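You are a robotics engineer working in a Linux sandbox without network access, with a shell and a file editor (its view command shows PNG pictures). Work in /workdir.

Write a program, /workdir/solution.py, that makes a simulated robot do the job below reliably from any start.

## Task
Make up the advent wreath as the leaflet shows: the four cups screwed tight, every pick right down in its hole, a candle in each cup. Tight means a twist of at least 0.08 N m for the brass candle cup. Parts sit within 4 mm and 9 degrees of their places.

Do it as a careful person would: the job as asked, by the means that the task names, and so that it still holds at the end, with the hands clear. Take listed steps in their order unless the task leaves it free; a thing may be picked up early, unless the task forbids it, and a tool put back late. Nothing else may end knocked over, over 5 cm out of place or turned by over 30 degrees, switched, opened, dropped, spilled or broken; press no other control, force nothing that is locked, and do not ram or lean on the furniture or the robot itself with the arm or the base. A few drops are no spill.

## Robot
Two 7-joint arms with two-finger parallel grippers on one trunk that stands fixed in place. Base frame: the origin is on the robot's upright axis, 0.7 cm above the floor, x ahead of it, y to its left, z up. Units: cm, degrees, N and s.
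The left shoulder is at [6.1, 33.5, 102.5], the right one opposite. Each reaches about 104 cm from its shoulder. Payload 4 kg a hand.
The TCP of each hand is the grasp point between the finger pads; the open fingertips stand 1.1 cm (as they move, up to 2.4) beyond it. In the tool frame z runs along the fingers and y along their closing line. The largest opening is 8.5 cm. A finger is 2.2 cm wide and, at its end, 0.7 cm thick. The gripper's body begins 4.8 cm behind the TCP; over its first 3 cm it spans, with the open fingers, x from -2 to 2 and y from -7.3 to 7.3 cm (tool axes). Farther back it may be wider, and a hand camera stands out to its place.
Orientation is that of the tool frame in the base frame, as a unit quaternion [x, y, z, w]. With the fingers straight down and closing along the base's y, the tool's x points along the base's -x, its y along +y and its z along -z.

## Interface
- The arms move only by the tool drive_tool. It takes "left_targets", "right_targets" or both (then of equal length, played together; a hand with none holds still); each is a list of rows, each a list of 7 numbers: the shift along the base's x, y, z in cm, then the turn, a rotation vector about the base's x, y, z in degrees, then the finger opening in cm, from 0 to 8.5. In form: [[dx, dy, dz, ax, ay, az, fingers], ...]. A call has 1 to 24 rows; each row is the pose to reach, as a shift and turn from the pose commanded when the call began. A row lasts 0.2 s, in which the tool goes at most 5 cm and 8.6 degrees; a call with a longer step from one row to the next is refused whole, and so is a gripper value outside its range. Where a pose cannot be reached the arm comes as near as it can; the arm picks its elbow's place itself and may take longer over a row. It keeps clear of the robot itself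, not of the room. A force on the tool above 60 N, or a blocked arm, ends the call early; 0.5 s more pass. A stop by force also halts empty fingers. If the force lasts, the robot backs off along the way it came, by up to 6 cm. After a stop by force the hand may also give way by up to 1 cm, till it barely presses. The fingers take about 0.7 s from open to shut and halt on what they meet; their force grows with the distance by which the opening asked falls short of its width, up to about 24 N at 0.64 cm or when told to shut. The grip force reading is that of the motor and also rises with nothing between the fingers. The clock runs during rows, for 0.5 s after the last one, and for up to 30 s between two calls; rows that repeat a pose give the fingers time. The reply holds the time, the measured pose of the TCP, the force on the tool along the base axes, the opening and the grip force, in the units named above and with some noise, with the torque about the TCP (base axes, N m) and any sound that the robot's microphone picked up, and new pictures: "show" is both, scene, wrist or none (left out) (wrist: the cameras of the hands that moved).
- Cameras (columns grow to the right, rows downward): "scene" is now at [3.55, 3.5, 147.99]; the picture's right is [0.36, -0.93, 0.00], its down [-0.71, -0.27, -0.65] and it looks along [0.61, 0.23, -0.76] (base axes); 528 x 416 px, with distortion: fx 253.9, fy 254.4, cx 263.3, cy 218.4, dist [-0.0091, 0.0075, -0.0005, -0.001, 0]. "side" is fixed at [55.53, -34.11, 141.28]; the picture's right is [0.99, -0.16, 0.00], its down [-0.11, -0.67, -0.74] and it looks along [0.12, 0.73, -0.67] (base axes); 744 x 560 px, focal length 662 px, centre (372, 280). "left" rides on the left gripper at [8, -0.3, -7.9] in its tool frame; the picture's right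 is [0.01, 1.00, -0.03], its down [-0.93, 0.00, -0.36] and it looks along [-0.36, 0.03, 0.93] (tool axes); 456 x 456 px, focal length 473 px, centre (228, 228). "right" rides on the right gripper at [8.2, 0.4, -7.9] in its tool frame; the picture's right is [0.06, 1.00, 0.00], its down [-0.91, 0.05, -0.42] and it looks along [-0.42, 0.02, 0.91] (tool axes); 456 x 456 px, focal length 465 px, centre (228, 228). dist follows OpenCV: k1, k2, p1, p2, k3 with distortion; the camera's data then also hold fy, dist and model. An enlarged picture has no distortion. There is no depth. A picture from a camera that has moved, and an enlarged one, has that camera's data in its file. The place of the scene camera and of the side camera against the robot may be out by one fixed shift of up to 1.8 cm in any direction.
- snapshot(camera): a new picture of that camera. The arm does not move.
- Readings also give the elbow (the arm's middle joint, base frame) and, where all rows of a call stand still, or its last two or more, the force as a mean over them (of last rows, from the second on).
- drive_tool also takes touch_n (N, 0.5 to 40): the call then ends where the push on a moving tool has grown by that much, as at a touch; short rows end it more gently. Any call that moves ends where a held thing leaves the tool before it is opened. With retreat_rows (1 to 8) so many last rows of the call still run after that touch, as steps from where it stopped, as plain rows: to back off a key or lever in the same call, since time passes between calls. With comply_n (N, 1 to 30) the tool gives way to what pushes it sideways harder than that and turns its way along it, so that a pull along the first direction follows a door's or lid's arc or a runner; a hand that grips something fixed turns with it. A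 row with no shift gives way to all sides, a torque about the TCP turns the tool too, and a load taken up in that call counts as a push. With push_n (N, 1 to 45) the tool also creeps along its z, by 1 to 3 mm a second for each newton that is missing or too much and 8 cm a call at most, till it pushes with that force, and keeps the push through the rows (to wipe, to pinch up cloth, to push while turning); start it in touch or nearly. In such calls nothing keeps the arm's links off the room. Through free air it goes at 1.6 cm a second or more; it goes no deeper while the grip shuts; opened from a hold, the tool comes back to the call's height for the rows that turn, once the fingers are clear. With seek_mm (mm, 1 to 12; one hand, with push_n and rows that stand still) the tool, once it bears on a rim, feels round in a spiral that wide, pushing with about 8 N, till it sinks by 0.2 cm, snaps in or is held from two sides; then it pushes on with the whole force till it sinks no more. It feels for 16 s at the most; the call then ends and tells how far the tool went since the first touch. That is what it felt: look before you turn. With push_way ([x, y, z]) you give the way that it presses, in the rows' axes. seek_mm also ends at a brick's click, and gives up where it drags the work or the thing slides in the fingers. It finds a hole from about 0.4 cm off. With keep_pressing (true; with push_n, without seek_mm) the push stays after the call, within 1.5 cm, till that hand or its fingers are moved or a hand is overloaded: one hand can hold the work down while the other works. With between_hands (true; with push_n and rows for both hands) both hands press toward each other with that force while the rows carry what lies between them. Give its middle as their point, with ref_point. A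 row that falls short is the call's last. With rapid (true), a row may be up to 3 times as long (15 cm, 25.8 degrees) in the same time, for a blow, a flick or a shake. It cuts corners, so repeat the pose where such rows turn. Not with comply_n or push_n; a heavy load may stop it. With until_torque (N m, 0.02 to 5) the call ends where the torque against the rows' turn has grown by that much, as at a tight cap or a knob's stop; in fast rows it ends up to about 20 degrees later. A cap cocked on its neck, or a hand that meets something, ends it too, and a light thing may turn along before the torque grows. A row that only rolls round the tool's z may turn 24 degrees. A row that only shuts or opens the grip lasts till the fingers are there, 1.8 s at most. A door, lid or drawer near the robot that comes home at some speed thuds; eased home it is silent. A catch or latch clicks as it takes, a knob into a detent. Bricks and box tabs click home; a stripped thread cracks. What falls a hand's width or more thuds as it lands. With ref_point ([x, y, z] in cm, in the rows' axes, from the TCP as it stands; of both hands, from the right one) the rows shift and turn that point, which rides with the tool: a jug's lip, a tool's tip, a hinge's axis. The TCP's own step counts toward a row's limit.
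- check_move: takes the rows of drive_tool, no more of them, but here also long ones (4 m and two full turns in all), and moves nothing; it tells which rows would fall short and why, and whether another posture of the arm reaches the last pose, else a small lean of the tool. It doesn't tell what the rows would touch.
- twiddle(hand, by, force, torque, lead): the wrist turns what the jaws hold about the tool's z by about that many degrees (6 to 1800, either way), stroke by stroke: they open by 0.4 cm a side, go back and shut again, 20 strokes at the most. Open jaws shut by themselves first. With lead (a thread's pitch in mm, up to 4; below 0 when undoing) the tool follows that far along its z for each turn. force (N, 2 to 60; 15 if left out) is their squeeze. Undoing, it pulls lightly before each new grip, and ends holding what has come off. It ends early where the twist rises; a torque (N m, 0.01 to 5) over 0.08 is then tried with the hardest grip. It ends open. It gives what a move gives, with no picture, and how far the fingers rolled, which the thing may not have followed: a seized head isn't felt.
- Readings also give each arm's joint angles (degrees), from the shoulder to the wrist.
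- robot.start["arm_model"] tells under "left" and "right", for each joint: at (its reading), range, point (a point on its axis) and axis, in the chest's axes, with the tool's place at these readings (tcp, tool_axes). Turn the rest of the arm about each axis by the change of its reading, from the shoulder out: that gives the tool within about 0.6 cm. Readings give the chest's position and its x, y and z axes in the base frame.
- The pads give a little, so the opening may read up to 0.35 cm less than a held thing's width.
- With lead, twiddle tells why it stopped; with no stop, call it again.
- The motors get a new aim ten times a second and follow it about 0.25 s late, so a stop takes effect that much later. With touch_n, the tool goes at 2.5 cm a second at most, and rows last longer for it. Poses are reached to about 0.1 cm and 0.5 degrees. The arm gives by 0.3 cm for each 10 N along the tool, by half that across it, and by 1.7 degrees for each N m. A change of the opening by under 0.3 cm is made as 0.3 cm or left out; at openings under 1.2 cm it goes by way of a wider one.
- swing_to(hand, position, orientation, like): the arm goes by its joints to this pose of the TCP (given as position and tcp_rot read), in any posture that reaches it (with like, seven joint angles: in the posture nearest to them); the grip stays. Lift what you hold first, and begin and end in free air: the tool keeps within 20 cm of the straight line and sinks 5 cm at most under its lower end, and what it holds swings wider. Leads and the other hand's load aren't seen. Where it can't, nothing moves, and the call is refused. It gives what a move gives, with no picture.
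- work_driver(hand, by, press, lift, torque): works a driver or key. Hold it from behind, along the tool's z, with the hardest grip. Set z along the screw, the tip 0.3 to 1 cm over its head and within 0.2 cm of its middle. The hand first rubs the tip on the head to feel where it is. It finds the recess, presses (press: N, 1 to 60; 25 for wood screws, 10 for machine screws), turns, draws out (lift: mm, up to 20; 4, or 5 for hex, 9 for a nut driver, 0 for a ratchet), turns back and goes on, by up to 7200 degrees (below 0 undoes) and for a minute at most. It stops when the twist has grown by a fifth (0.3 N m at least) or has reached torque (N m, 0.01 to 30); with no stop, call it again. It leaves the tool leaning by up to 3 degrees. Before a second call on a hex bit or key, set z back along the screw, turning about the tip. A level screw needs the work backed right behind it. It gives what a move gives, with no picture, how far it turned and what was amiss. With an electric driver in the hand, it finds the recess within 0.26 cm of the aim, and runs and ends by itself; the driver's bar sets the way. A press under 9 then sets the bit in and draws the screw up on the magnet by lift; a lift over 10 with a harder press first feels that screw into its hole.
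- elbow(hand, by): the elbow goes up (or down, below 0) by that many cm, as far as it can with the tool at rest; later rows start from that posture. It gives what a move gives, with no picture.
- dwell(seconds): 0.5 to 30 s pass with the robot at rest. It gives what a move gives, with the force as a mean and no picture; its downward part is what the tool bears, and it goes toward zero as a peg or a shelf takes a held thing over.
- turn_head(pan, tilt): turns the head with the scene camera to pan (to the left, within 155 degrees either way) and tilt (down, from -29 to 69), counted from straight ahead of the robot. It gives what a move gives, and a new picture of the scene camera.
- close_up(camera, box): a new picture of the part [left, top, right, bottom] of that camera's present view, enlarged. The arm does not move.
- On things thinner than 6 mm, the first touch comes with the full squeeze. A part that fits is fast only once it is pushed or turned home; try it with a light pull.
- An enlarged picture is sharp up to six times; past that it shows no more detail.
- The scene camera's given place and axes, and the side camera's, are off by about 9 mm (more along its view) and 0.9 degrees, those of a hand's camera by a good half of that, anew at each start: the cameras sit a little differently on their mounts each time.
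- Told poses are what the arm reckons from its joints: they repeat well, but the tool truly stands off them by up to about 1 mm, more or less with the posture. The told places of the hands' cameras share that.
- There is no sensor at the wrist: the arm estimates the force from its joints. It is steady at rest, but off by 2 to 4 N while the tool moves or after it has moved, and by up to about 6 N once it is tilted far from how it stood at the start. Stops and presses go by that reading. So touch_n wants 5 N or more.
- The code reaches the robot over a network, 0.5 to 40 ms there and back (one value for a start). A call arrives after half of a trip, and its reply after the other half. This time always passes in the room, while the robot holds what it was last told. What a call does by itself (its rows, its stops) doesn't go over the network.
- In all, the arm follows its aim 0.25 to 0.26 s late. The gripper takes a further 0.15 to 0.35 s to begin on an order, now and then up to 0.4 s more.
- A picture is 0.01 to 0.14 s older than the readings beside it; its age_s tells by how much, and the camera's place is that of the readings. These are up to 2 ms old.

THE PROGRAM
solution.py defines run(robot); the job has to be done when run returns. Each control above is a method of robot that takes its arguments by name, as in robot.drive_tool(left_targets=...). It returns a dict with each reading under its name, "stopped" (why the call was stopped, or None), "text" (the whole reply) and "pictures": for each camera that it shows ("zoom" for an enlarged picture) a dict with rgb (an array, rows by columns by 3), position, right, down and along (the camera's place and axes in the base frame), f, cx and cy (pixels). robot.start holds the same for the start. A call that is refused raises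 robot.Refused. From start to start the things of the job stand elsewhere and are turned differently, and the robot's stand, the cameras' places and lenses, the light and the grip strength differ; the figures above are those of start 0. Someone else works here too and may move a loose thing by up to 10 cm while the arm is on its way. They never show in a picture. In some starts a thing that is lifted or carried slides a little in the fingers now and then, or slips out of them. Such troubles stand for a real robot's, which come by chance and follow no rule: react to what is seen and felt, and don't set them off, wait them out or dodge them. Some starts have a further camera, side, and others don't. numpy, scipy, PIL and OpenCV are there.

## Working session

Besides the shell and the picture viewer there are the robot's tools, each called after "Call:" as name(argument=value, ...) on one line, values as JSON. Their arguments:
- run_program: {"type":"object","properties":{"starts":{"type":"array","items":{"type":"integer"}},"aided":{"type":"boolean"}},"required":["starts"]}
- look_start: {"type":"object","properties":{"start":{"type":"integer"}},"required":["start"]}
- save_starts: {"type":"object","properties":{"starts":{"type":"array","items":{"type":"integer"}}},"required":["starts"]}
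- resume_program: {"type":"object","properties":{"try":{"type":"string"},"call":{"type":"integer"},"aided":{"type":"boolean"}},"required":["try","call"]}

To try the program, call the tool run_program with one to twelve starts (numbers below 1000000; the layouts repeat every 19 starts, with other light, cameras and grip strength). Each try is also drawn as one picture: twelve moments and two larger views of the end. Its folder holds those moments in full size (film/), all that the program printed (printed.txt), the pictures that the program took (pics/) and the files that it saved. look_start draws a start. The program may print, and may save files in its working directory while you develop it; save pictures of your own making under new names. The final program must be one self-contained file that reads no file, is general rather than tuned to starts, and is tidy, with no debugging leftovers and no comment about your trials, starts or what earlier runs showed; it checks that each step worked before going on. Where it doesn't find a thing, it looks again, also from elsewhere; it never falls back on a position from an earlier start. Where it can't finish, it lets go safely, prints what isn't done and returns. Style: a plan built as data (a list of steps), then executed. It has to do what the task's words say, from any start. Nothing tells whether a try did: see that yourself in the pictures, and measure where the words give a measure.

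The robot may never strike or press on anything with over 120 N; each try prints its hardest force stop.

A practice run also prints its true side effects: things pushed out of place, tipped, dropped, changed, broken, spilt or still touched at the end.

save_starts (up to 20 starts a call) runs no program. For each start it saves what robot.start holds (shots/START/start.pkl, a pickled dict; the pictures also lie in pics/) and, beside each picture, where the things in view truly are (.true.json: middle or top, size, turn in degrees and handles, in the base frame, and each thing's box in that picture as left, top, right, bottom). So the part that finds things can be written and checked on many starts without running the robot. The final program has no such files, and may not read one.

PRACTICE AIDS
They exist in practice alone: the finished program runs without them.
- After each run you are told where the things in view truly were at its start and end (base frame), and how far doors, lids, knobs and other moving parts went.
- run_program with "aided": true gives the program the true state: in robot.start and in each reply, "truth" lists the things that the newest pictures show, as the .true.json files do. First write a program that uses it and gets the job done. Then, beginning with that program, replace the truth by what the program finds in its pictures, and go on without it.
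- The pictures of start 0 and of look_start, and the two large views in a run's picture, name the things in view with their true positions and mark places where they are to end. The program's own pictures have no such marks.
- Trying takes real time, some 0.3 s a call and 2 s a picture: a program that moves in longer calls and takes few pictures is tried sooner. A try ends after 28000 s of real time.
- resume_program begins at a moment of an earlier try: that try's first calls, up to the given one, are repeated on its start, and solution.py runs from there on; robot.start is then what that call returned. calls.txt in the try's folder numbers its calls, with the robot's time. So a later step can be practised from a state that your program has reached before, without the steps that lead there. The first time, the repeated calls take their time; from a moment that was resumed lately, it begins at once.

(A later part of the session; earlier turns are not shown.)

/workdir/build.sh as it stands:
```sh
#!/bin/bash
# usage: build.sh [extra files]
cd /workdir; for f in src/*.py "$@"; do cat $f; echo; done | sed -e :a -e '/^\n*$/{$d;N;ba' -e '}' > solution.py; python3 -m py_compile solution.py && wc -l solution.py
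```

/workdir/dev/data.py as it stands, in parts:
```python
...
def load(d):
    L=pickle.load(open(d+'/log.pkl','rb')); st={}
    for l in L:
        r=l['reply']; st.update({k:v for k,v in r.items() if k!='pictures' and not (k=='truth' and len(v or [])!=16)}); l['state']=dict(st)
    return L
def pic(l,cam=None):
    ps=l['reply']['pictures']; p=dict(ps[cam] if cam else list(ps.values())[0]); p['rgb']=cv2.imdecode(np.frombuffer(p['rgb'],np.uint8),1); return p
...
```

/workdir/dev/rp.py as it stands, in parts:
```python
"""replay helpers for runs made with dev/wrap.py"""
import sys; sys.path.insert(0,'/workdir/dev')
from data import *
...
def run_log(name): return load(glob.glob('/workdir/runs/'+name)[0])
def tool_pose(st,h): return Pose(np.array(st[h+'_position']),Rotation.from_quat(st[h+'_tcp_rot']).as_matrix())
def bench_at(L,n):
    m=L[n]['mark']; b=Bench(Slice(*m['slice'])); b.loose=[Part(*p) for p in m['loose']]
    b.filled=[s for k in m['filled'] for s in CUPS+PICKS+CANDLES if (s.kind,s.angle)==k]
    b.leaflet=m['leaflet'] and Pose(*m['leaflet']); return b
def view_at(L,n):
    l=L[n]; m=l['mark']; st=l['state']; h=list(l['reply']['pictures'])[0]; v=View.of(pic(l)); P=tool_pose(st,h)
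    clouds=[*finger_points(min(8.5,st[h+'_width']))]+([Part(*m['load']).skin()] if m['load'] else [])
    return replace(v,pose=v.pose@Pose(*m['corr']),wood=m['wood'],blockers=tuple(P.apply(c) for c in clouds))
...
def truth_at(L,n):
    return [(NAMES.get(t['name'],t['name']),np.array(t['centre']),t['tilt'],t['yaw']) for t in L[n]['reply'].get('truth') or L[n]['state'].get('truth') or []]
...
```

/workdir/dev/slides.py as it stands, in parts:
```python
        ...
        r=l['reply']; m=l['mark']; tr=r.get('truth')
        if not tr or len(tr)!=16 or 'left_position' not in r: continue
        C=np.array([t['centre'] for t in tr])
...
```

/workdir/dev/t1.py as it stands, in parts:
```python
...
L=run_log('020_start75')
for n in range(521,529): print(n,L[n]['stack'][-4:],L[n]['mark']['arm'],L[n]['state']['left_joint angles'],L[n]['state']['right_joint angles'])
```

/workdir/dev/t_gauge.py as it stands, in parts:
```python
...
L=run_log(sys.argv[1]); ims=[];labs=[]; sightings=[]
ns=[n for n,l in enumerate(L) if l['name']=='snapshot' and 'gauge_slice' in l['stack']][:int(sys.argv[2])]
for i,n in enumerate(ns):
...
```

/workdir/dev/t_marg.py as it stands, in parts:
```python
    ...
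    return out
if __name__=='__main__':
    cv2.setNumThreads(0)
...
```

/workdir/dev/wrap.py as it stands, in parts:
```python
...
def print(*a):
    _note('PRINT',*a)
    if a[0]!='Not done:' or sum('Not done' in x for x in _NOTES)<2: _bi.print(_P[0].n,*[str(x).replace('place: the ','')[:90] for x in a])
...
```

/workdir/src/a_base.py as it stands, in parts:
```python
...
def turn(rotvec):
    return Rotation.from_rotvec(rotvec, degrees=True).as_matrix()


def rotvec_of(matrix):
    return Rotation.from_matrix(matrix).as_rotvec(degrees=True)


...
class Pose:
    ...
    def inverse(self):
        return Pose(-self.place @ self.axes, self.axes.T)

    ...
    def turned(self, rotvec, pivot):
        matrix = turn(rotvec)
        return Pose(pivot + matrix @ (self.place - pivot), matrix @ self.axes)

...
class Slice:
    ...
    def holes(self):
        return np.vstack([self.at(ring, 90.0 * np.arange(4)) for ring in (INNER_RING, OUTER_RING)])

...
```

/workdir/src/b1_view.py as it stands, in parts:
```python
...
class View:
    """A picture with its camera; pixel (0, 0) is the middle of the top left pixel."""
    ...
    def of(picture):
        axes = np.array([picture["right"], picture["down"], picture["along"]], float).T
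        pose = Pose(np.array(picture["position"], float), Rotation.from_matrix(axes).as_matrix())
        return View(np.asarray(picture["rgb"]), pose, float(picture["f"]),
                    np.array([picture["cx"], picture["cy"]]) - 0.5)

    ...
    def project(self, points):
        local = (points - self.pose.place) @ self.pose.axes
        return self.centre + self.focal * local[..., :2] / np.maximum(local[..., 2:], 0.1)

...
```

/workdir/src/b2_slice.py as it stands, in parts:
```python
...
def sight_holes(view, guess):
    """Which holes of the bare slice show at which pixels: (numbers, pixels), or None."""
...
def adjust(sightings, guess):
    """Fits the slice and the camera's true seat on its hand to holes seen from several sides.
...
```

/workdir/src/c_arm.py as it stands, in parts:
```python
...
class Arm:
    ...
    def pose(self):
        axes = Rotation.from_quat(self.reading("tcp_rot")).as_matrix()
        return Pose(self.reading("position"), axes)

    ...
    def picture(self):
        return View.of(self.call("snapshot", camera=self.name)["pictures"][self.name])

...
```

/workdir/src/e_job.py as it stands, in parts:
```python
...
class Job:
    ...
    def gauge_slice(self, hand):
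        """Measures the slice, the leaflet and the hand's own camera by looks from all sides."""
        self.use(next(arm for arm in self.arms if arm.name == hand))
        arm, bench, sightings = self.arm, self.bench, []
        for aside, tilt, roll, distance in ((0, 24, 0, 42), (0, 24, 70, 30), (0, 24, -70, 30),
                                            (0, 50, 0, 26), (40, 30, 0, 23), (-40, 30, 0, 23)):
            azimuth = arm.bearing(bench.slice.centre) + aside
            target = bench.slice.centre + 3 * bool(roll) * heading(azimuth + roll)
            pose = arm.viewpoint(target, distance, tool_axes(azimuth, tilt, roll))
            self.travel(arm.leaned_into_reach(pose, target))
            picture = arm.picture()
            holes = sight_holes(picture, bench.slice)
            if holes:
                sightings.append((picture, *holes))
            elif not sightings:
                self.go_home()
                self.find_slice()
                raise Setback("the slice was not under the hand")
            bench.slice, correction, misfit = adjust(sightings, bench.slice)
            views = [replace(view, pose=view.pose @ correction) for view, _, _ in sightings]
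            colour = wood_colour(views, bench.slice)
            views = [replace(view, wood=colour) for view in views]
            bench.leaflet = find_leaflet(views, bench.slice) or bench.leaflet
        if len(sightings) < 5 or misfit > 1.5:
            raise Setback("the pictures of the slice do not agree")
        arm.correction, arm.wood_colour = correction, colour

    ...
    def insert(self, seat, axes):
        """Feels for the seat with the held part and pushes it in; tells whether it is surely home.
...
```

View /workdir/v/g.png

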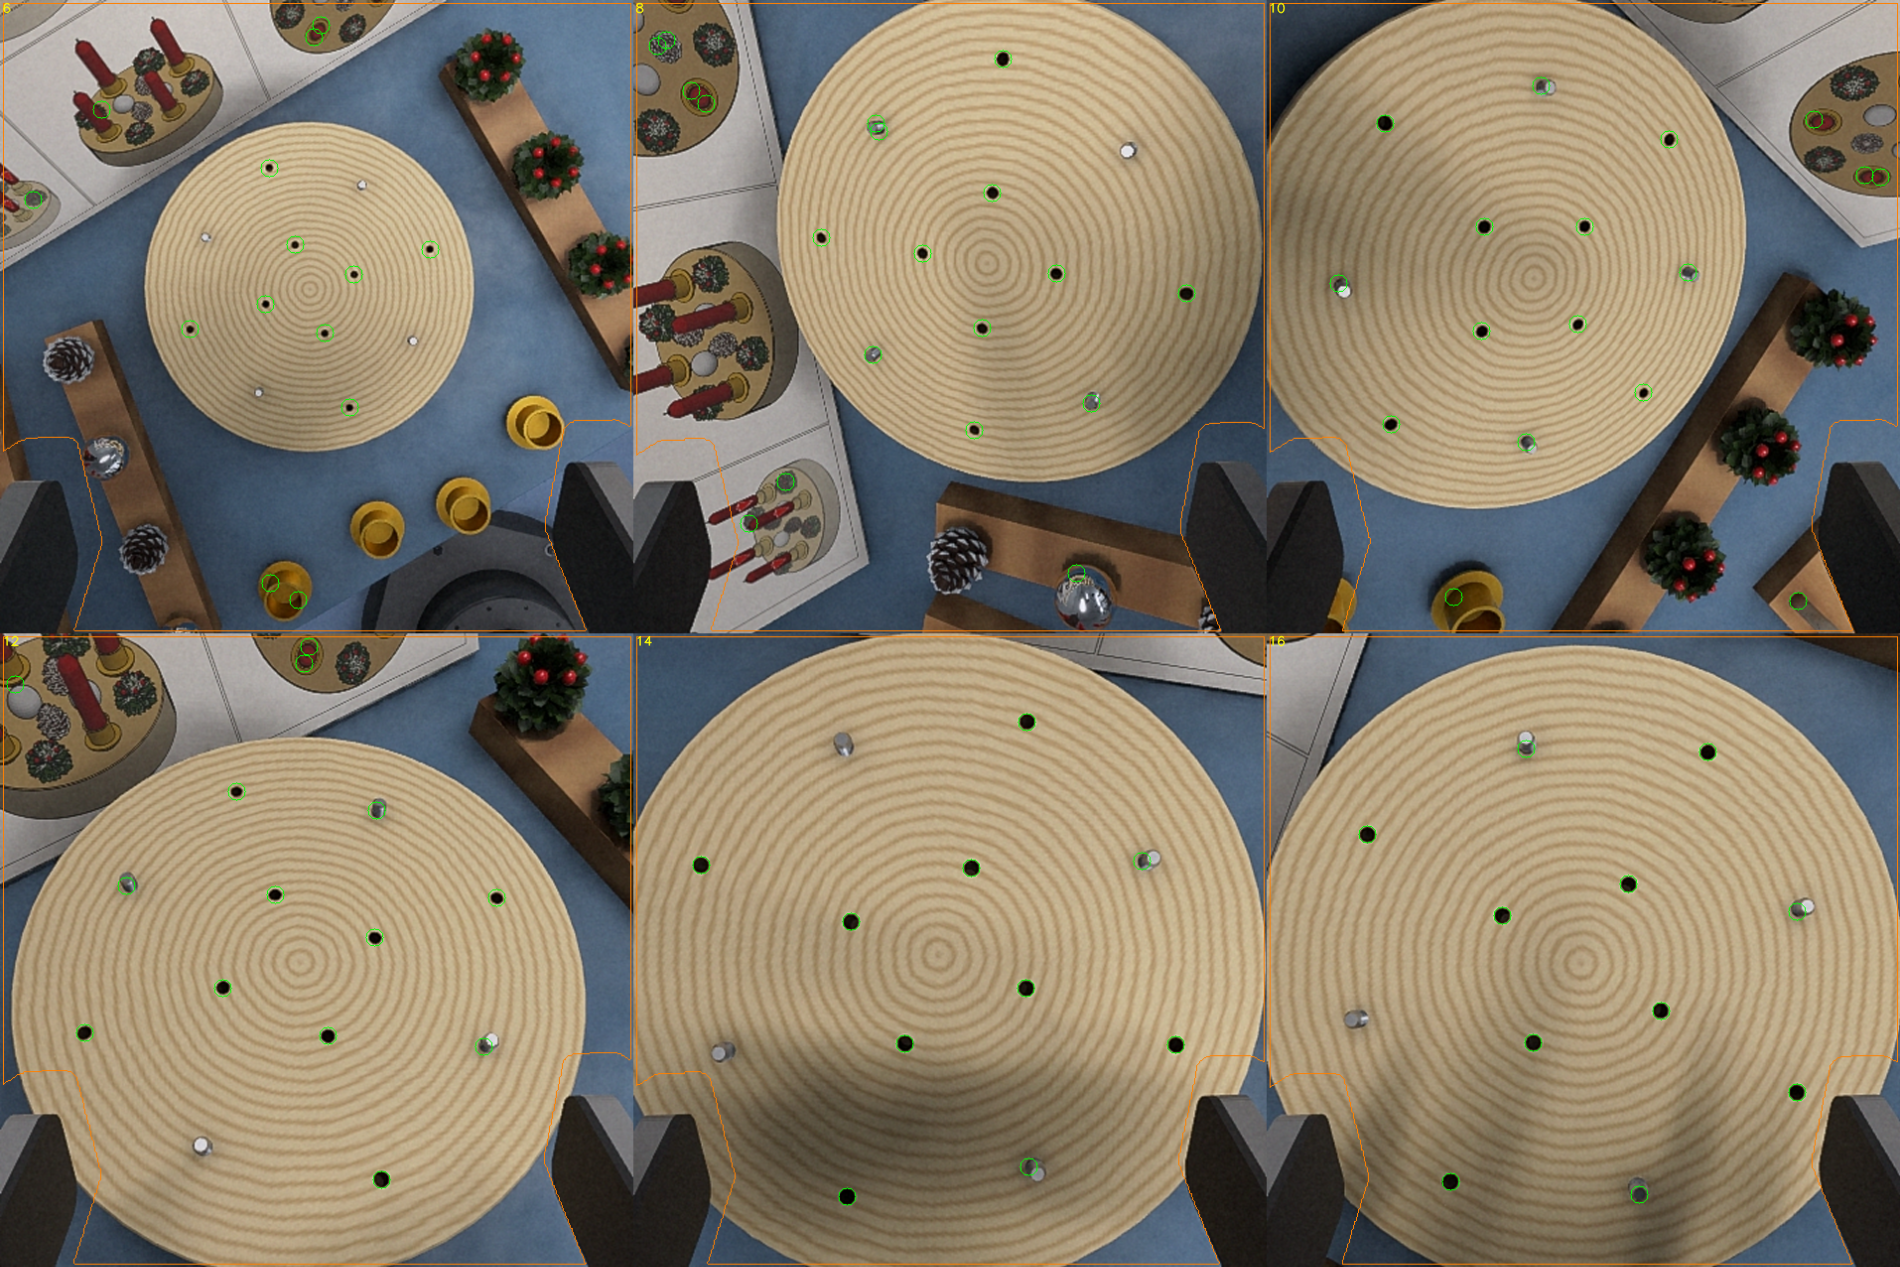

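```bash
cd /workdir && cat src/c_arm.py && cat > /tmp/g2.py <<'E'
import sys; sys.path.insert(0,'/workdir/dev')
from rp import *
np.set_printoptions(precision=2,suppress=True,linewidth=200)
L=run_log('024_start87')
ns=[n for n,l in enumerate(L) if l['name']=='snapshot' and 'gauge_slice' in l['stack']][:6]
S=[]
for n in ns:
    v=view_at(L,n); v=replace(v,pose=View.of(pic(L[n])).pose); b=bench_at(L,n)
    S.append((v,*sight_holes(v,b.slice)))
    st=L[n]['state']; print(n,st['left_position'],L[n-1]['state']['left_position'],L[n]['mark']['aim'][0],st['left_joint angles'],L[n-1]['state']['left_joint angles'],st['left_ft_force'],pic(L[n]).get('age_s'))
for skip in range(6):
    s=[x for i,x in enumerate(S) if i!=skip]
    w,c,m=adjust(s,b.slice); print(skip,w,c.place,rotvec_of(c.axes),m)
    if m<1:
        for v,nu,px in S: print((replace(v,pose=v.pose@c).project(w.holes[nu])-px).T)
print(L[11]['reply']['text'])
E
cd dev && python3 /tmp/g2.py
```

```text
# ---------------------------------------------------------------- one arm
class Arm:
    """Moves one hand and takes pictures with its camera."""

    def __init__(self, robot, name, readings):
        self.robot, self.name, self.readings = robot, name, readings
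        self.side = 1 if name == "left" else -1
        chest = Pose(np.array(readings["chest position"]), np.array(readings["chest axes"]).T)
        self.shoulder = chest.apply(np.array(readings["arm_model"][name]["point"][1]))
        self.home = Pose(self.shoulder + [30, 0, 3], tool_axes(0, 5))
        self.aim = self.pose    # the pose that was last commanded
        self.opening = MAX_OPENING
        self.load = None        # the held part, in the tool frame
        self.unreached = []     # steep poses that the arm has failed to reach
        picture = View.of(readings["pictures"][name])
        self.lens = replace(picture, pose=self.pose.inverse() @ picture.pose)
        self.correction = Pose(np.zeros(3), np.eye(3))
        self.wood_colour = None

    # ---- readings
    def reading(self, key):
        return np.array(self.readings[f"{self.name}_{key}"])

    @property
    def pose(self):
        axes = Rotation.from_quat(self.reading("tcp_rot")).as_matrix()
        return Pose(self.reading("position"), axes)

    @property
    def width(self):
        return float(self.reading("width"))

    @property
    def twist(self):
        return self.reading("wrist_torque")[2]

    @property
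    def held(self):
        return self.load.moved(self.pose)

    def bulk(self):
        """Points on the hand and on what it holds, in the tool frame."""
        clouds, load = [hand_points(max(self.opening, self.width))], self.load
        if load:
            clouds += [load.skin(), load.rings(8)[0] - load.unseen_slide * load.axis]
        return np.vstack(clouds)

    def call(self, control, **arguments):
        try:
            reply = getattr(self.robot, control)(**arguments)
        except self.robot.Refused as refusal:
            raise Setback(f"{control} was refused: {refusal}") from refusal
        self.readings.update(reply)
        return reply

    # ---- reach
    def bearing(self, point):
        return azimuth_of(point - self.shoulder)

    def lean_and_twist(self, pose):
        """The tool's lean from straight down, and its camera's azimuth before that lean.

        The azimuth is counted so that it never passes the stop of the last joint."""
        lean = swing(-UP, pose.axes[:, 2])
        bearing = self.bearing(pose.wrist)
        return lean, bearing + wrap(azimuth_of(turn(-lean) @ pose.axes[:, 0]) - bearing)

    def posture(self, pose):
        """Joint angles that give about this pose with the elbow up."""
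        span = pose.wrist - self.shoulder
        length = np.clip(norm(span), NEAREST_WRIST, UPPER_ARM + FOREARM - 0.1)
        at_shoulder, at_elbow = np.degrees(np.arccos([
            (UPPER_ARM ** 2 + length ** 2 - FOREARM ** 2) / (2 * UPPER_ARM * length),
            (length ** 2 - UPPER_ARM ** 2 - FOREARM ** 2) / (2 * UPPER_ARM * FOREARM)]))
        raised, bearing = angle_between(span, UP) - at_shoulder, azimuth_of(span)
        pitch = np.degrees(np.arctan2(pose.axes[:, 2] @ heading(bearing), pose.axes[2, 2])) % 360
        twist = self.lean_and_twist(pose)[1] - bearing
        return np.array([-self.side * bearing, raised, 0.0, at_elbow, 0.0,
                         pitch - raised - at_elbow, -self.side * twist])

    def strain(self, pose):
        """How awkward the pose is for the arm; infinite if it is out of reach."""
        span, lean = pose.wrist - self.shoulder, pose.lean
        if not (NEAREST_WRIST < norm(span) < FARTHEST_WRIST and span[0] > 18 and lean < 62):
            return np.inf
        _, raised, _, at_elbow, _, bend, twist = self.posture(pose)
        forearm = tool_axes(azimuth_of(span), 180 - raised - at_elbow)[:, 2] @ pose.axes
        last_joint = azimuth_of(forearm) if angle_between(forearm, UP) > 25 else twist
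        from_other_hand = np.array([pose.place, pose.wrist])[:, :2] - self.home.place[:2] * [1, -1]
        if not -15 < bend < 108 or max(abs(twist), abs(last_joint)) > 150:
            return np.inf
        if norm(from_other_hand).min() < 19 or any(map(pose.is_near, self.unreached)):
            return np.inf
        stretch = max(norm(span) - FARTHEST_WRIST + 5, NEAREST_WRIST + 5 - norm(span), 0)
        return (twist / 60) ** 2 * (1 + lean / 15) + (lean / 28) ** 2 + (stretch / 4) ** 2

    def leaned_into_reach(self, pose, pivot):
        """The pose, leaned about the pivot as far as it takes to bring the wrist within reach."""
        step = np.cross(heading(self.bearing(pivot)), UP)
        for _ in range(45):
            if norm(pose.wrist - self.shoulder) < FARTHEST_WRIST + 0.5:
                break
            pose = pose.turned(step, pivot)
        return pose

    # ---- moves
    def line(self, start, end, step=4.5):
        """Poses from start to end, close enough together for one row each."""
        (lean0, twist0), (lean1, twist1) = self.lean_and_twist(start), self.lean_and_twist(end)
        angle = norm(lean1 - lean0) + abs(twist1 - twist0)
        count = int(np.ceil(max(norm(end.place - start.place) / step, angle / 8, 1)))
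        return [Pose(start.place + t * (end.place - start.place),
                     turn(lean0 + t * (lean1 - lean0)) @ tool_axes(twist0 + t * (twist1 - twist0)))
                for t in np.arange(1, count + 1) / count]

    def follow(self, poses, **options):
        """Drives through the poses; returns why it stopped early, or an empty text."""
        for first in range(0, len(poses), 24):
            batch = poses[first:first + 24]
            rows = [[*map(float, pose.place - self.aim.place),
                     *map(float, rotvec_of(pose.axes @ self.aim.axes.T)), float(self.opening)]
                    for pose in batch]
            reply = self.call("drive_tool", **{f"{self.name}_targets": rows}, **options)
            stopped = reply["stopped"] or ""
            self.aim = self.pose if stopped else batch[-1]
            if self.load and ("left the tool" in stopped or self.width < 0.5 * self.load.width):
                kind, self.load = self.load.kind, None
                raise Setback(f"the {kind} slipped out of the fingers")
            if stopped:
                return stopped
        return ""

    def move(self, *waypoints, step=4.5):
        """Goes through free air by way of the waypoints, and checks that the hand got there."""
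        corners = [self.aim, *waypoints]
        poses = [pose for a, b in zip(corners, waypoints) for pose in self.line(a, b, step)]
        stopped = self.follow(poses + poses[-1:])
        self.aim = self.pose
        if stopped or not self.pose.is_near(poses[-1], 1.0, 4):
            if poses[-1].lean > 25:
                self.unreached.append(poses[-1])
            raise Setback(f"the {self.name} hand fell short ({stopped or 'out of reach'})")

    def raised(self, pose, by):
        return self.leaned_into_reach(pose.shifted(by * UP), pose.place + by * UP)

    def feel(self, end, step, force=6):
        """Goes toward the pose until something is touched; tells whether it was."""
        return bool(self.follow(self.line(self.aim, end, step), touch_n=force))

    def fingers(self, opening):
        self.opening = min(opening, MAX_OPENING)
        if self.follow([self.aim]) and self.follow([self.aim]):
            raise Setback(f"the {self.name} fingers were stopped")

    def let_go(self):
        """Opens the fingers a little and lifts them off."""
        self.load = None
        self.fingers(self.width + 1.0)
        self.move(self.raised(self.pose, 5.5), step=2)

    def swing_home(self):
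        self.call("swing_to", hand=self.name, position=self.home.place.tolist(),
                  orientation=Rotation.from_matrix(self.home.axes).as_quat().tolist(),
                  like=self.posture(self.home).tolist())
        self.aim = self.pose

    # ---- pictures
    def camera(self, pose):
        return pose @ self.lens.pose @ self.correction

    def viewpoint(self, target, distance, axes):
        """The tool's pose with these axes that has the target in the middle of the picture."""
        return Pose(target - self.camera(Pose(np.zeros(3), axes)).apply(distance * UP), axes)

    def view_from(self, pose):
        """The camera as it is at that pose of the tool, with what hides part of its picture."""
        clouds = [*finger_points(self.width), *([self.load.skin()] if self.load else [])]
        return replace(self.lens, pose=self.camera(pose), wood=self.wood_colour,
                       blockers=tuple(pose.apply(cloud) for cloud in clouds))

    def picture(self):
        return View.of(self.call("snapshot", camera=self.name)["pictures"][self.name])

    def look(self):
        picture = self.picture()
        return replace(self.view_from(self.pose), rgb=picture.rgb,
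                       pose=picture.pose @ self.correction)

6 [72.38, 15.93, 113.44] [72.38, 15.93, 113.44] [ 72.38  15.93 113.44] [13.8, 36.5, -1.3, 43.6, 1.1, 75.9, -0.2] [13.8, 36.5, -1.3, 43.6, 1.1, 75.9, -0.2] [-0.4, -1.4, -0.2] 0.026
8 [70.14, 13.84, 98.25] [70.14, 13.84, 98.25] [70.14 13.84 98.25] [9.5, 36.8, -13.3, 72.3, 12.4, 48.3, 59.8] [9.5, 36.8, -13.3, 72.3, 12.4, 48.3, 59.8] [-2.2, -2.4, -0.5] 0.022
10 [71.64, 18.86, 96.75] [71.64, 18.86, 96.75] [71.64 18.86 96.75] [21.0, 37.2, 17.8, 74.3, -18.4, 47.0, -53.8] [21.0, 37.2, 17.8, 74.3, -18.4, 47.0, -53.8] [0.0, -1.3, 0.8] 0.037
12 [66.9, 17.34, 91.78] [66.9, 17.34, 91.78] [66.9  17.34 91.78] [13.3, 32.0, -0.7, 115.6, 2.0, -17.8, -1.0] [13.3, 32.0, -0.7, 115.6, 2.0, -17.8, -1.0] [-2.6, 1.0, 2.0] 0.026
14 [72.09, 13.08, 90.62] [72.09, 13.08, 90.62] [72.09 13.08 90.62] [49.1, 52.2, 46.7, 71.7, -18.6, 45.7, -37.3] [49.1, 52.2, 46.7, 71.7, -18.6, 45.7, -37.3] [-1.6, -2.8, 0.7] 0.024
16 [73.7, 18.21, 90.67] [73.7, 18.21, 90.67] [73.7  18.21 90.67] [-1.2, 46.9, -6.3, 69.7, -26.0, 47.3, 67.5] [-1.2, 46.9, -6.3, 69.7, -26.0, 47.3, 67.5] [-0.9, -0.6, -0.1] 0.037
0 Slice(centre=array([75.78, 14.88, 78.39]), yaw=np.float64(-177.5612204415208), scale=np.float64(1.0419773627683846)) [0.09 0.1  0.17] [ 1.08  0.4  -0.03] 2.3548956496887583
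1 Slice(centre=array([75.78, 14.88, 78.44]), yaw=np.float64(-177.7109686623009), scale=np.float64(1.0447797093645226)) [ 0.16 -0.07  0.05] [0.7  0.25 0.13] 2.310639493476948
2 Slice(centre=array([75.79, 14.91, 78.3 ]), yaw=np.float64(-177.46400897088498), scale=np.float64(1.0388604071054874)) [ 0.12 -0.04  0.35] [ 0.73  0.31 -0.17] 1.8112663982113155
3 Slice(centre=array([75.75, 14.89, 78.58]), yaw=np.float64(-178.0755226963722), scale=np.float64(1.031830266028307)) [ 0.16 -0.05  0.23] [0.66 0.2  0.46] 0.9069549167988958
[[ 0.09 -0.02 -0.13  0.01  0.37 -0.05 -0.19  0.25]
 [ 0.12  0.04  0.12  0.23  0.14 -0.21  0.44  0.33]]
[[-0.35 -0.68 -0.44 -0.27 -0.22 -1.05 -0.49 -0.03]
 [-0.21 -0.1   0.14  0.06 -0.6  -0.25  0.4   0.17]]
[[ 0.07  0.21  0.1   0.12  0.1   0.43  0.09  0.22]
 [-0.87 -0.51 -0.66 -0.97 -1.03 -0.02 -0.4  -1.03]]
[[ 5.3   5.75  5.71  5.45  5.06  6.5   6.14  5.9 ]
 [-2.6  -2.43 -2.49 -2.89 -2.28 -2.28 -2.22 -3.41]]
[[-0.1  -0.54 -0.26  0.42 -0.05 -0.75 -0.45  1.69]
 [ 0.    0.46  1.05  0.59 -0.44  0.54  1.94  1.01]]
[[ 0.45  0.38  0.03 -0.03  1.29  0.75  0.08 -0.47]
 [ 0.14 -0.23 -0.29  0.1   0.77 -0.63 -0.33  0.4 ]]
4 Slice(centre=array([75.74, 14.81, 78.43]), yaw=np.float64(-176.36354763382434), scale=np.float64(1.0433350674212538)) [ 0.16 -0.21  0.02] [ 0.46  0.42 -1.27] 1.3576181017436797
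5 Slice(centre=array([75.92, 14.89, 78.29]), yaw=np.float64(-177.42132546454755), scale=np.float64(1.0225879263816078)) [ 0.32 -0.15  0.82] [ 0.8  -0.05 -0.22] 2.6675167923799914
time_s: 31.6
left_position: [66.9, 17.34, 91.78]
left_tcp_rot: [0.898, -0.117, 0.42, 0.056]
left_ft_force: [-2.6, 1.0, 2.0]
left_wrist_torque: [-0.19, 0.15, -0.13]
left_width: 8.5
left_grip_force: 0.0
left_joint angles: [13.3, 32.0, -0.7, 115.6, 2.0, -17.8, -1.0]
left_elbow: [27.8, 28.42, 138.19]
right_position: [36.02, -33.54, 105.48]
right_tcp_rot: [0.999, 0.002, 0.044, -0.002]
right_ft_force: [1.1, 2.1, 0.0]
right_wrist_torque: [-0.32, 0.18, -0.03]
right_width: 8.5
right_grip_force: 0.1
right_joint angles: [-7.4, -4.0, -5.4, 109.0, -0.8, 70.0, 2.5]
right_elbow: [2.9, -33.09, 144.4]
left joints allow a turn about the tool's z of: [320.0, -320.0]
chest position: [0.01, 0.01, 102.49]
chest axes: [[1.0, 0.0, 0.0], [0.0, 1.0, 0.0], [0.0, 0.0, 1.0]]
head pan, tilt: [15.1, 47.0]
```

```bash
cd /workdir && cat > dev/t_misfit.py <<'E'
from rp import *
import os,pickle
from multiprocessing import Pool
np.set_printoptions(precision=2,suppress=True,linewidth=200)
def one(d):
    try: L=load(d)
    except Exception as e: return []
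    out=[]
    for h in ('left','right'):
        ns=[n for n,l in enumerate(L) if l['name']=='snapshot' and 'gauge_slice' in l.get('stack',[]) and l['args']['camera']==h][:6]
        if len(ns)<6: continue
        S=[];Q=[]
        for n in ns:
            v=View.of(pic(L[n])); b=Slice(*L[n]['mark']['slice']); s=sight_holes(v,b)
            if s: S.append((replace(v,rgb=v.rgb[:1,:1]),*s)); Q.append((L[n]['state'][h+'_joint angles'],tool_pose(L[n]['state'],h)))
        w,c,m=adjust(S,b); t=[t for t in truth_at(L,0) if 'slice' in t[0]]
        out.append(dict(run=os.path.basename(d),hand=h,S=S,Q=Q,w=w,c=c,m=m,truth=t[0] if t else None,model=L[0]['reply'].get('arm_model'),chest=(L[0]['state']['chest position'],L[0]['state']['chest axes'])))
    return out
if __name__=='__main__':
    seen={}
    for d in sorted(glob.glob('/workdir/runs/*/log.pkl')): seen[d.split('start')[1].split('/')[0]]=os.path.dirname(d)
    R=sum(Pool(8).map(one,list(seen.values())),[])
    pickle.dump(R,open('/tmp/gauge.pkl','wb'))
    print(len(R))
    for r in sorted(R,key=lambda r:-r['m'])[:25]: print(r['run'],r['hand'],len(r['S']),[len(s[1]) for s in r['S']],round(r['m'],2))
    print(np.percentile([r['m'] for r in R],[10,50,90,95]),[ (r['run'],len(r['S'])) for r in R if len(r['S'])<6])
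E
cd dev && nproc && time python3 t_misfit.py
```

```text
2
99
024_start87 left 6 [8, 8, 8, 8, 8, 8] 2.02
014_start8 left 6 [8, 8, 8, 8, 8, 8] 0.81
013_start1 right 6 [8, 8, 8, 8, 8, 8] 0.65
024_start77 right 6 [8, 8, 8, 8, 8, 8] 0.62
024_start75 left 6 [8, 8, 8, 8, 8, 8] 0.6
021_start95 right 6 [8, 8, 8, 8, 8, 8] 0.59
016_start41 left 6 [8, 8, 8, 8, 8, 8] 0.58
016_start56 left 6 [8, 8, 8, 8, 8, 8] 0.57
014_start2 left 6 [8, 8, 8, 8, 8, 8] 0.56
023_start76 left 6 [8, 8, 8, 8, 8, 8] 0.56
021_start83 right 6 [8, 8, 8, 8, 8, 8] 0.55
013_start0 left 6 [8, 8, 8, 8, 8, 8] 0.55
021_start91 right 6 [8, 8, 8, 8, 8, 8] 0.52
021_start94 left 6 [8, 8, 8, 8, 8, 8] 0.51
021_start94 right 6 [8, 8, 8, 8, 8, 8] 0.5
022_start82 right 6 [8, 8, 8, 8, 8, 8] 0.5
021_start98 left 6 [8, 8, 8, 8, 8, 8] 0.49
014_start11 right 6 [8, 7, 8, 7, 8, 8] 0.49
019_start71 right 6 [8, 8, 8, 8, 8, 8] 0.47
023_start76 right 6 [8, 8, 8, 8, 8, 8] 0.46
016_start10 left 6 [8, 8, 8, 8, 8, 8] 0.46
016_start58 right 6 [8, 8, 8, 8, 8, 8] 0.45
016_start10 right 6 [8, 8, 8, 8, 8, 8] 0.44
014_start6 left 6 [8, 8, 8, 8, 8, 8] 0.44
021_start78 left 6 [8, 8, 8, 8, 8, 8] 0.44
[0.2  0.32 0.55 0.59] []
real	0m33.683s
user	1m0.164s
sys	0m3.239s
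```

```bash
cd /workdir && cat > /tmp/g3.py <<'E'
import sys; sys.path.insert(0,'/workdir/dev')
from rp import *
import pickle,__main__
np.set_printoptions(precision=2,suppress=True,linewidth=200)
R=pickle.load(open('/tmp/gauge.pkl','rb'))
def fk(model,q):
    T=Pose(np.zeros(3),np.eye(3))
    for at,p,a,x in zip(model['at'],model['point'],model['axis'],q):
        T=T@Pose(np.zeros(3),np.eye(3)).turned(np.array(a)*(x-at),np.array(p))
    return T
def fit(r,sig):
    m=r['model'][r['hand']]
    def mis(x):
        w,c=Slice(x[:3],x[3],x[4]),Pose(x[5:8],turn(x[8:11]))
        e=[]
        for (v,nu,px),(q,P) in zip(r['S'],r['Q']):
            D=fk(m,np.array(q)+x[11:])@fk(m,q).inverse()
            e.append(replace(v,pose=D@v.pose@c).project(w.holes[nu])-px)
        return np.r_[np.vstack(e).ravel(),x[5:11]*.3,x[11:]/sig*.15]
    w=r['w']; f=least_squares(mis,np.r_[w.centre,w.yaw,w.scale,np.zeros(13)],x_scale='jac')
    return f.x,np.percentile(abs(f.fun),90)
for r in sorted(R,key=lambda r:-r['m'])[:14]:
    x,m=fit(r,0.1)
    t=r['truth']
    print(r['run'],r['hand'],round(r['m'],2),'q6',r['Q'][3][0][5],'->',round(m,2),x[11:],'c',r['w'].centre,x[:3],round(r['w'].scale,3),round(x[4],3),t and t[1]+[0,0,2.1*x[4]])
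print(sorted((r['Q'][3][0][5],round(r['m'],2)) for r in R)[:20])
E
cd dev && python3 /tmp/g3.py
```

```text
024_start87 left 2.02 q6 -17.8 -> 1.39 [ 0.    0.62 -0.06  0.8  -0.09 -0.55  0.45] c [75.78 14.88 78.42] [76.73 14.45 77.05] 1.041 1.007 [75.9  14.9  78.72]
014_start8 left 0.81 q6 -19.0 -> 0.19 [ 0.    0.05  0.03 -0.17  0.05  0.13 -0.06] c [65.73  0.85 78.99] [65.83  0.76 78.99] 1.04 1.027 [65.8   0.8  79.06]
013_start1 right 0.65 q6 -14.7 -> 0.41 [-0.    0.21  0.07  0.12  0.03 -0.16 -0.07] c [69.7  11.53 78.32] [69.96 11.65 77.95] 1.005 0.997 [69.7  11.6  78.39]
024_start77 right 0.62 q6 -13.8 -> 0.23 [-0.   -0.02  0.06 -0.15  0.01  0.18  0.15] c [69.69 11.66 78.46] [69.67 11.77 78.57] 1.011 1.006 [69.7  11.6  78.41]
024_start75 left 0.6 q6 -29.7 -> 0.24 [-0.    0.06 -0.04  0.09 -0.13 -0.01  0.07] c [72.3  18.53 77.99] [72.41 18.58 77.93] 0.96 0.951 [72.4 18.4 78.1]
021_start95 right 0.59 q6 -11.1 -> 0.16 [ 0.    0.03  0.11  0.08  0.   -0.01  0.04] c [65.94 21.59 77.85] [65.96 21.73 77.7 ] 0.924 0.926 [66.1  21.5  77.84]
016_start41 left 0.58 q6 -27.4 -> 0.23 [ 0.   -0.03 -0.13 -0.05 -0.    0.07 -0.17] c [66.36 12.53 78.61] [66.4  12.61 78.62] 1.067 1.067 [66.4  12.5  78.64]
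016_start56 left 0.57 q6 -24.1 -> 0.26 [ 0.   -0.01 -0.01 -0.08 -0.02  0.01 -0.07] c [72.48 18.41 78.11] [72.43 18.46 78.19] 0.958 0.96 [72.4  18.4  78.12]
014_start2 left 0.56 q6 -27.0 -> 0.21 [-0.   -0.05  0.02  0.03 -0.14 -0.06  0.06] c [62.68 -3.   78.44] [62.61 -2.85 78.5 ] 1.043 1.052 [62.7  -3.1  78.31]
023_start76 left 0.56 q6 -40.2 -> 0.26 [0.   0.01 0.02 0.08 0.17 0.03 0.  ] c [65.91 21.44 77.95] [66.01 21.3  77.84] 0.928 0.926 [66.1  21.5  77.85]
021_start83 right 0.55 q6 -16.3 -> 0.19 [ 0.    0.09 -0.03 -0.04  0.03  0.02 -0.05] c [72.31  2.37 77.65] [72.43  2.41 77.57] 0.936 0.925 [72.3   2.3  77.74]
013_start0 left 0.55 q6 -37.6 -> 0.16 [-0.    0.06 -0.04  0.11 -0.09 -0.09  0.16] c [66.17 21.51 77.86] [66.22 21.46 77.78] 0.932 0.928 [66.1  21.5  77.85]
021_start91 right 0.52 q6 -20.9 -> 0.22 [ 0.    0.03  0.04  0.05  0.03  0.03 -0.02] c [69.9  -8.08 79.65] [69.98 -8.   79.58] 1.052 1.047 [70.  -8.1 79.7]
021_start94 left 0.51 q6 -24.2 -> 0.2 [ 0.   -0.1  -0.02  0.07  0.06  0.03 -0.09] c [72.47 18.4  78.21] [72.37 18.44 78.25] 0.945 0.955 [72.4  18.4  78.11]
[(-40.2, np.float64(0.56)), (-37.6, np.float64(0.55)), (-36.0, np.float64(0.2)), (-32.9, np.float64(0.18)), (-32.3, np.float64(0.17)), (-31.0, np.float64(0.3)), (-31.0, np.float64(0.49)), (-30.5, np.float64(0.36)), (-30.4, np.float64(0.36)), (-29.9, np.float64(0.29)), (-29.9, np.float64(0.43)), (-29.7, np.float64(0.6)), (-28.9, np.float64(0.32)), (-28.5, np.float64(0.29)), (-28.1, np.float64(0.36)), (-27.8, np.float64(0.22)), (-27.4, np.float64(0.58)), (-27.2, np.float64(0.3)), (-27.2, np.float64(0.31)), (-27.1, np.float64(0.37))]
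```

```bash
cd /workdir && cat > /tmp/g4.py <<'E'
import sys; sys.path.insert(0,'/workdir/dev')
from rp import *
np.set_printoptions(precision=2,suppress=True,linewidth=200)
L=run_log('024_start87')
ns=[n for n,l in enumerate(L) if l['name']=='snapshot' and 'gauge_slice' in l['stack']]
w=Slice(np.array([75.9,14.9,78.72]),-178,1.035)
for n in ns[:6]+ns[-6:]:
    v=View.of(pic(L[n])); b=bench_at(L,n); nu,px=sight_holes(v,b.slice); P=tool_pose(L[n]['state'],'left'); lens=P.inverse()@v.pose
    f=least_squares(lambda x:(replace(v,pose=v.pose@Pose(x[:3],turn(x[3:]))).project(w.holes[nu])-px).ravel(),np.zeros(6))
    print(n,lens.place,rotvec_of(lens.axes),v.focal,'pnp',f.x,abs(f.fun).max().round(2),'shift',(v.project(w.holes[nu])-px).mean(0),[t for t in truth_at(L,n) if 'slice' in t[0]], L[n]['state']['chest position'])
E
cd dev && python3 /tmp/g4.py; head -20 ../runs/024_start87/calls.txt | cut -c1-200
```

```text
6 [ 8.06 -0.14 -7.65] [-22.8  -21.24  89.54] 470.5 pnp [-0.32 -0.56 -0.06  0.15  0.76  0.22] 0.06 shift [ 3.09 -7.2 ] [('large birch slice', array([75.9, 14.9, 76.6]), 0, -88.0)] [0.01, 0.01, 102.49]
8 [ 8.11 -0.17 -7.66] [-22.76 -21.29  89.56] 470.5 pnp [-0.1  -0.08  0.03  0.54  0.3   0.21] 0.06 shift [ 1.04 -5.65] [('large birch slice', array([75.9, 14.9, 76.6]), 0, -88.0)] [0.01, 0.01, 102.49]
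10 [ 8.09 -0.13 -7.67] [-22.81 -21.29  89.63] 470.5 pnp [ 0.14 -0.39  0.04  0.19  0.59  0.42] 0.06 shift [ 7.55 -8.34] [('large birch slice', array([75.9, 14.9, 76.6]), 0, -88.0)] [0.01, 0.01, 102.49]
12 [ 8.06 -0.13 -7.65] [-22.84 -21.22  89.63] 470.5 pnp [ 0.02 -0.44  0.03  0.51  1.08  0.55] 0.04 shift [  9.4  -12.38] [('large birch slice', array([75.9, 14.9, 76.6]), 0, -88.0)] [0.01, 0.01, 102.49]
14 [ 8.07 -0.12 -7.63] [-22.76 -21.27  89.59] 470.5 pnp [ 0.04 -0.34  0.17  0.23  0.63  0.45] 0.08 shift [ 6.19 -9.08] [('large birch slice', array([75.9, 14.9, 76.6]), 0, -88.0)] [0.01, 0.01, 102.49]
16 [ 8.07 -0.15 -7.65] [-22.74 -21.09  89.59] 470.5 pnp [-0.13 -0.23 -0.07  0.42  0.64  0.44] 0.07 shift [ 2.66 -8.39] [('large birch slice', array([75.9, 14.9, 76.6]), 0, -88.0)] [0.01, 0.01, 102.49]
124 [ 8.08 -0.15 -7.66] [-22.86 -21.16  89.64] 470.5 pnp [-0.2  -0.3  -0.02  0.42  0.69  0.22] 0.1 shift [ 3.4  -6.87] [('large birch slice', array([75.9, 14.9, 76.6]), 0, -88.0)] [0.01, 0.01, 102.49]
126 [ 8.09 -0.16 -7.65] [-22.75 -21.16  89.51] 470.5 pnp [-0.14 -0.09  0.03  0.52  0.36  0.25] 0.06 shift [ 1.03 -5.58] [('large birch slice', array([75.9, 14.9, 76.6]), 0, -88.0)] [0.01, 0.01, 102.49]
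128 [ 8.09 -0.13 -7.66] [-22.8 -21.3  89.6] 470.5 pnp [ 0.13 -0.39  0.08  0.14  0.57  0.41] 0.04 shift [ 7.25 -7.86] [('large birch slice', array([75.9, 14.9, 76.6]), 0, -88.0)] [0.01, 0.01, 102.49]
130 [ 8.08 -0.14 -7.63] [-22.73 -21.26  89.48] 470.5 pnp [ 0.03 -0.43  0.    0.55  1.06  0.57] 0.08 shift [  9.46 -12.4 ] [('large birch slice', array([75.9, 14.9, 76.6]), 0, -88.0)] [0.01, 0.01, 102.49]
132 [ 8.07 -0.12 -7.62] [-22.9  -21.29  89.57] 470.5 pnp [-0.01 -0.35  0.22  0.25  0.65  0.43] 0.06 shift [ 5.49 -9.58] [('large birch slice', array([75.9, 14.9, 76.6]), 0, -88.0)] [0.01, 0.01, 102.49]
134 [ 8.09 -0.12 -7.63] [-22.83 -21.21  89.63] 470.5 pnp [-0.15 -0.23 -0.05  0.45  0.71  0.43] 0.09 shift [ 2.91 -8.7 ] [('large birch slice', array([75.9, 14.9, 76.6]), 0, -88.0)] [0.01, 0.01, 102.49]
1 8.0 s swing_to
2 15.9 s swing_to
3 15.9 s snapshot
4 15.9 s close_up
5 19.2 s drive_tool
6 19.2 s snapshot
7 22.9 s drive_tool
8 22.9 s snapshot
9 27.8 s drive_tool
10 27.8 s snapshot
11 31.6 s drive_tool
12 31.6 s snapshot
13 34.9 s drive_tool
14 34.9 s snapshot
15 39.2 s drive_tool
16 39.2 s snapshot
17 43.3 s drive_tool
18 46.6 s drive_tool
19 46.6 s snapshot
20 50.1 s drive_tool
```

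```bash
cd /workdir && sed -i 's/np.array(a)\*(x-at),np.array(p))/np.array(a)*(x-at),np.array(p)+[0,0,102.49])/' /tmp/g3.py && cd dev && python3 /tmp/g3.py | cut -c1-200 | head -14
```

```text
024_start87 left 2.02 q6 -17.8 -> 0.13 [ 0.   -0.03 -0.41 -0.28  0.34  0.08 -0.02] c [75.78 14.88 78.42] [75.86 14.5  78.74] 1.041 1.038 [75.9  14.9  78.78]
014_start8 left 0.81 q6 -19.0 -> 0.2 [ 0.   -0.05  0.06 -0.18 -0.    0.04  0.03] c [65.73  0.85 78.99] [65.96  0.81 79.13] 1.04 1.031 [65.8   0.8  79.06]
013_start1 right 0.65 q6 -14.7 -> 0.36 [ 0.   -0.02  0.06  0.02 -0.03 -0.22  0.02] c [69.7  11.53 78.32] [69.83 11.61 78.35] 1.005 1.005 [69.7  11.6  78.41]
024_start77 right 0.62 q6 -13.8 -> 0.21 [-0.    0.09 -0.   -0.13  0.13  0.09  0.  ] c [69.69 11.66 78.46] [69.8  11.58 78.43] 1.011 1.008 [69.7  11.6  78.42]
024_start75 left 0.6 q6 -29.7 -> 0.1 [ 0.    0.04 -0.13 -0.06  0.03 -0.09  0.02] c [72.3  18.53 77.99] [72.36 18.38 78.03] 0.96 0.954 [72.4 18.4 78.1]
021_start95 right 0.59 q6 -11.1 -> 0.12 [ 0.   -0.04  0.15  0.07 -0.02 -0.11 -0.03] c [65.94 21.59 77.85] [66.04 21.5  77.84] 0.924 0.927 [66.1  21.5  77.85]
016_start41 left 0.58 q6 -27.4 -> 0.11 [ 0.    0.01 -0.01  0.03 -0.13 -0.09 -0.  ] c [66.36 12.53 78.61] [66.39 12.46 78.55] 1.067 1.066 [66.4  12.5  78.64]
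016_start56 left 0.57 q6 -24.1 -> 0.16 [ 0.    0.03 -0.03 -0.08 -0.04  0.11 -0.01] c [72.48 18.41 78.11] [72.45 18.34 78.14] 0.958 0.959 [72.4  18.4  78.11]
014_start2 left 0.56 q6 -27.0 -> 0.21 [-0.    0.17 -0.11 -0.01  0.03  0.06  0.  ] c [62.68 -3.   78.44] [62.49 -3.04 78.27] 1.043 1.047 [62.7 -3.1 78.3]
023_start76 left 0.56 q6 -40.2 -> 0.14 [-0.   -0.07  0.12  0.09 -0.04 -0.1   0.01] c [65.91 21.44 77.95] [65.97 21.6  77.96] 0.928 0.928 [66.1  21.5  77.85]
021_start83 right 0.55 q6 -16.3 -> 0.17 [-0.   -0.   -0.03 -0.13 -0.01  0.01  0.02] c [72.31  2.37 77.65] [72.43  2.45 77.75] 0.936 0.926 [72.3   2.3  77.75]
013_start0 left 0.55 q6 -37.6 -> 0.2 [-0.   -0.   -0.01  0.    0.1  -0.01  0.01] c [66.17 21.51 77.86] [66.15 21.54 77.9 ] 0.932 0.931 [66.1  21.5  77.85]
021_start91 right 0.52 q6 -20.9 -> 0.13 [ 0.    0.04  0.05  0.02  0.   -0.17  0.02] c [69.9  -8.08 79.65] [70.   -8.05 79.6 ] 1.052 1.05 [70.   -8.1  79.71]
021_start94 left 0.51 q6 -24.2 -> 0.09 [ 0.    0.06 -0.03  0.14 -0.04 -0.05  0.02] c [72.47 18.4  78.21] [72.3  18.41 78.04] 0.945 0.955 [72.4 18.4 78.1]
```

```bash
cd /workdir && sed -i 's/if len(sightings) < 5 or misfit > 1.5:/if len(sightings) < 4 or misfit > 5:/' src/e_job.py && ./build.sh dev/wrap.py && grep -n "misfit > " solution.py
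```

```text
1889 solution.py
1598:        if len(sightings) < 4 or misfit > 5:
```

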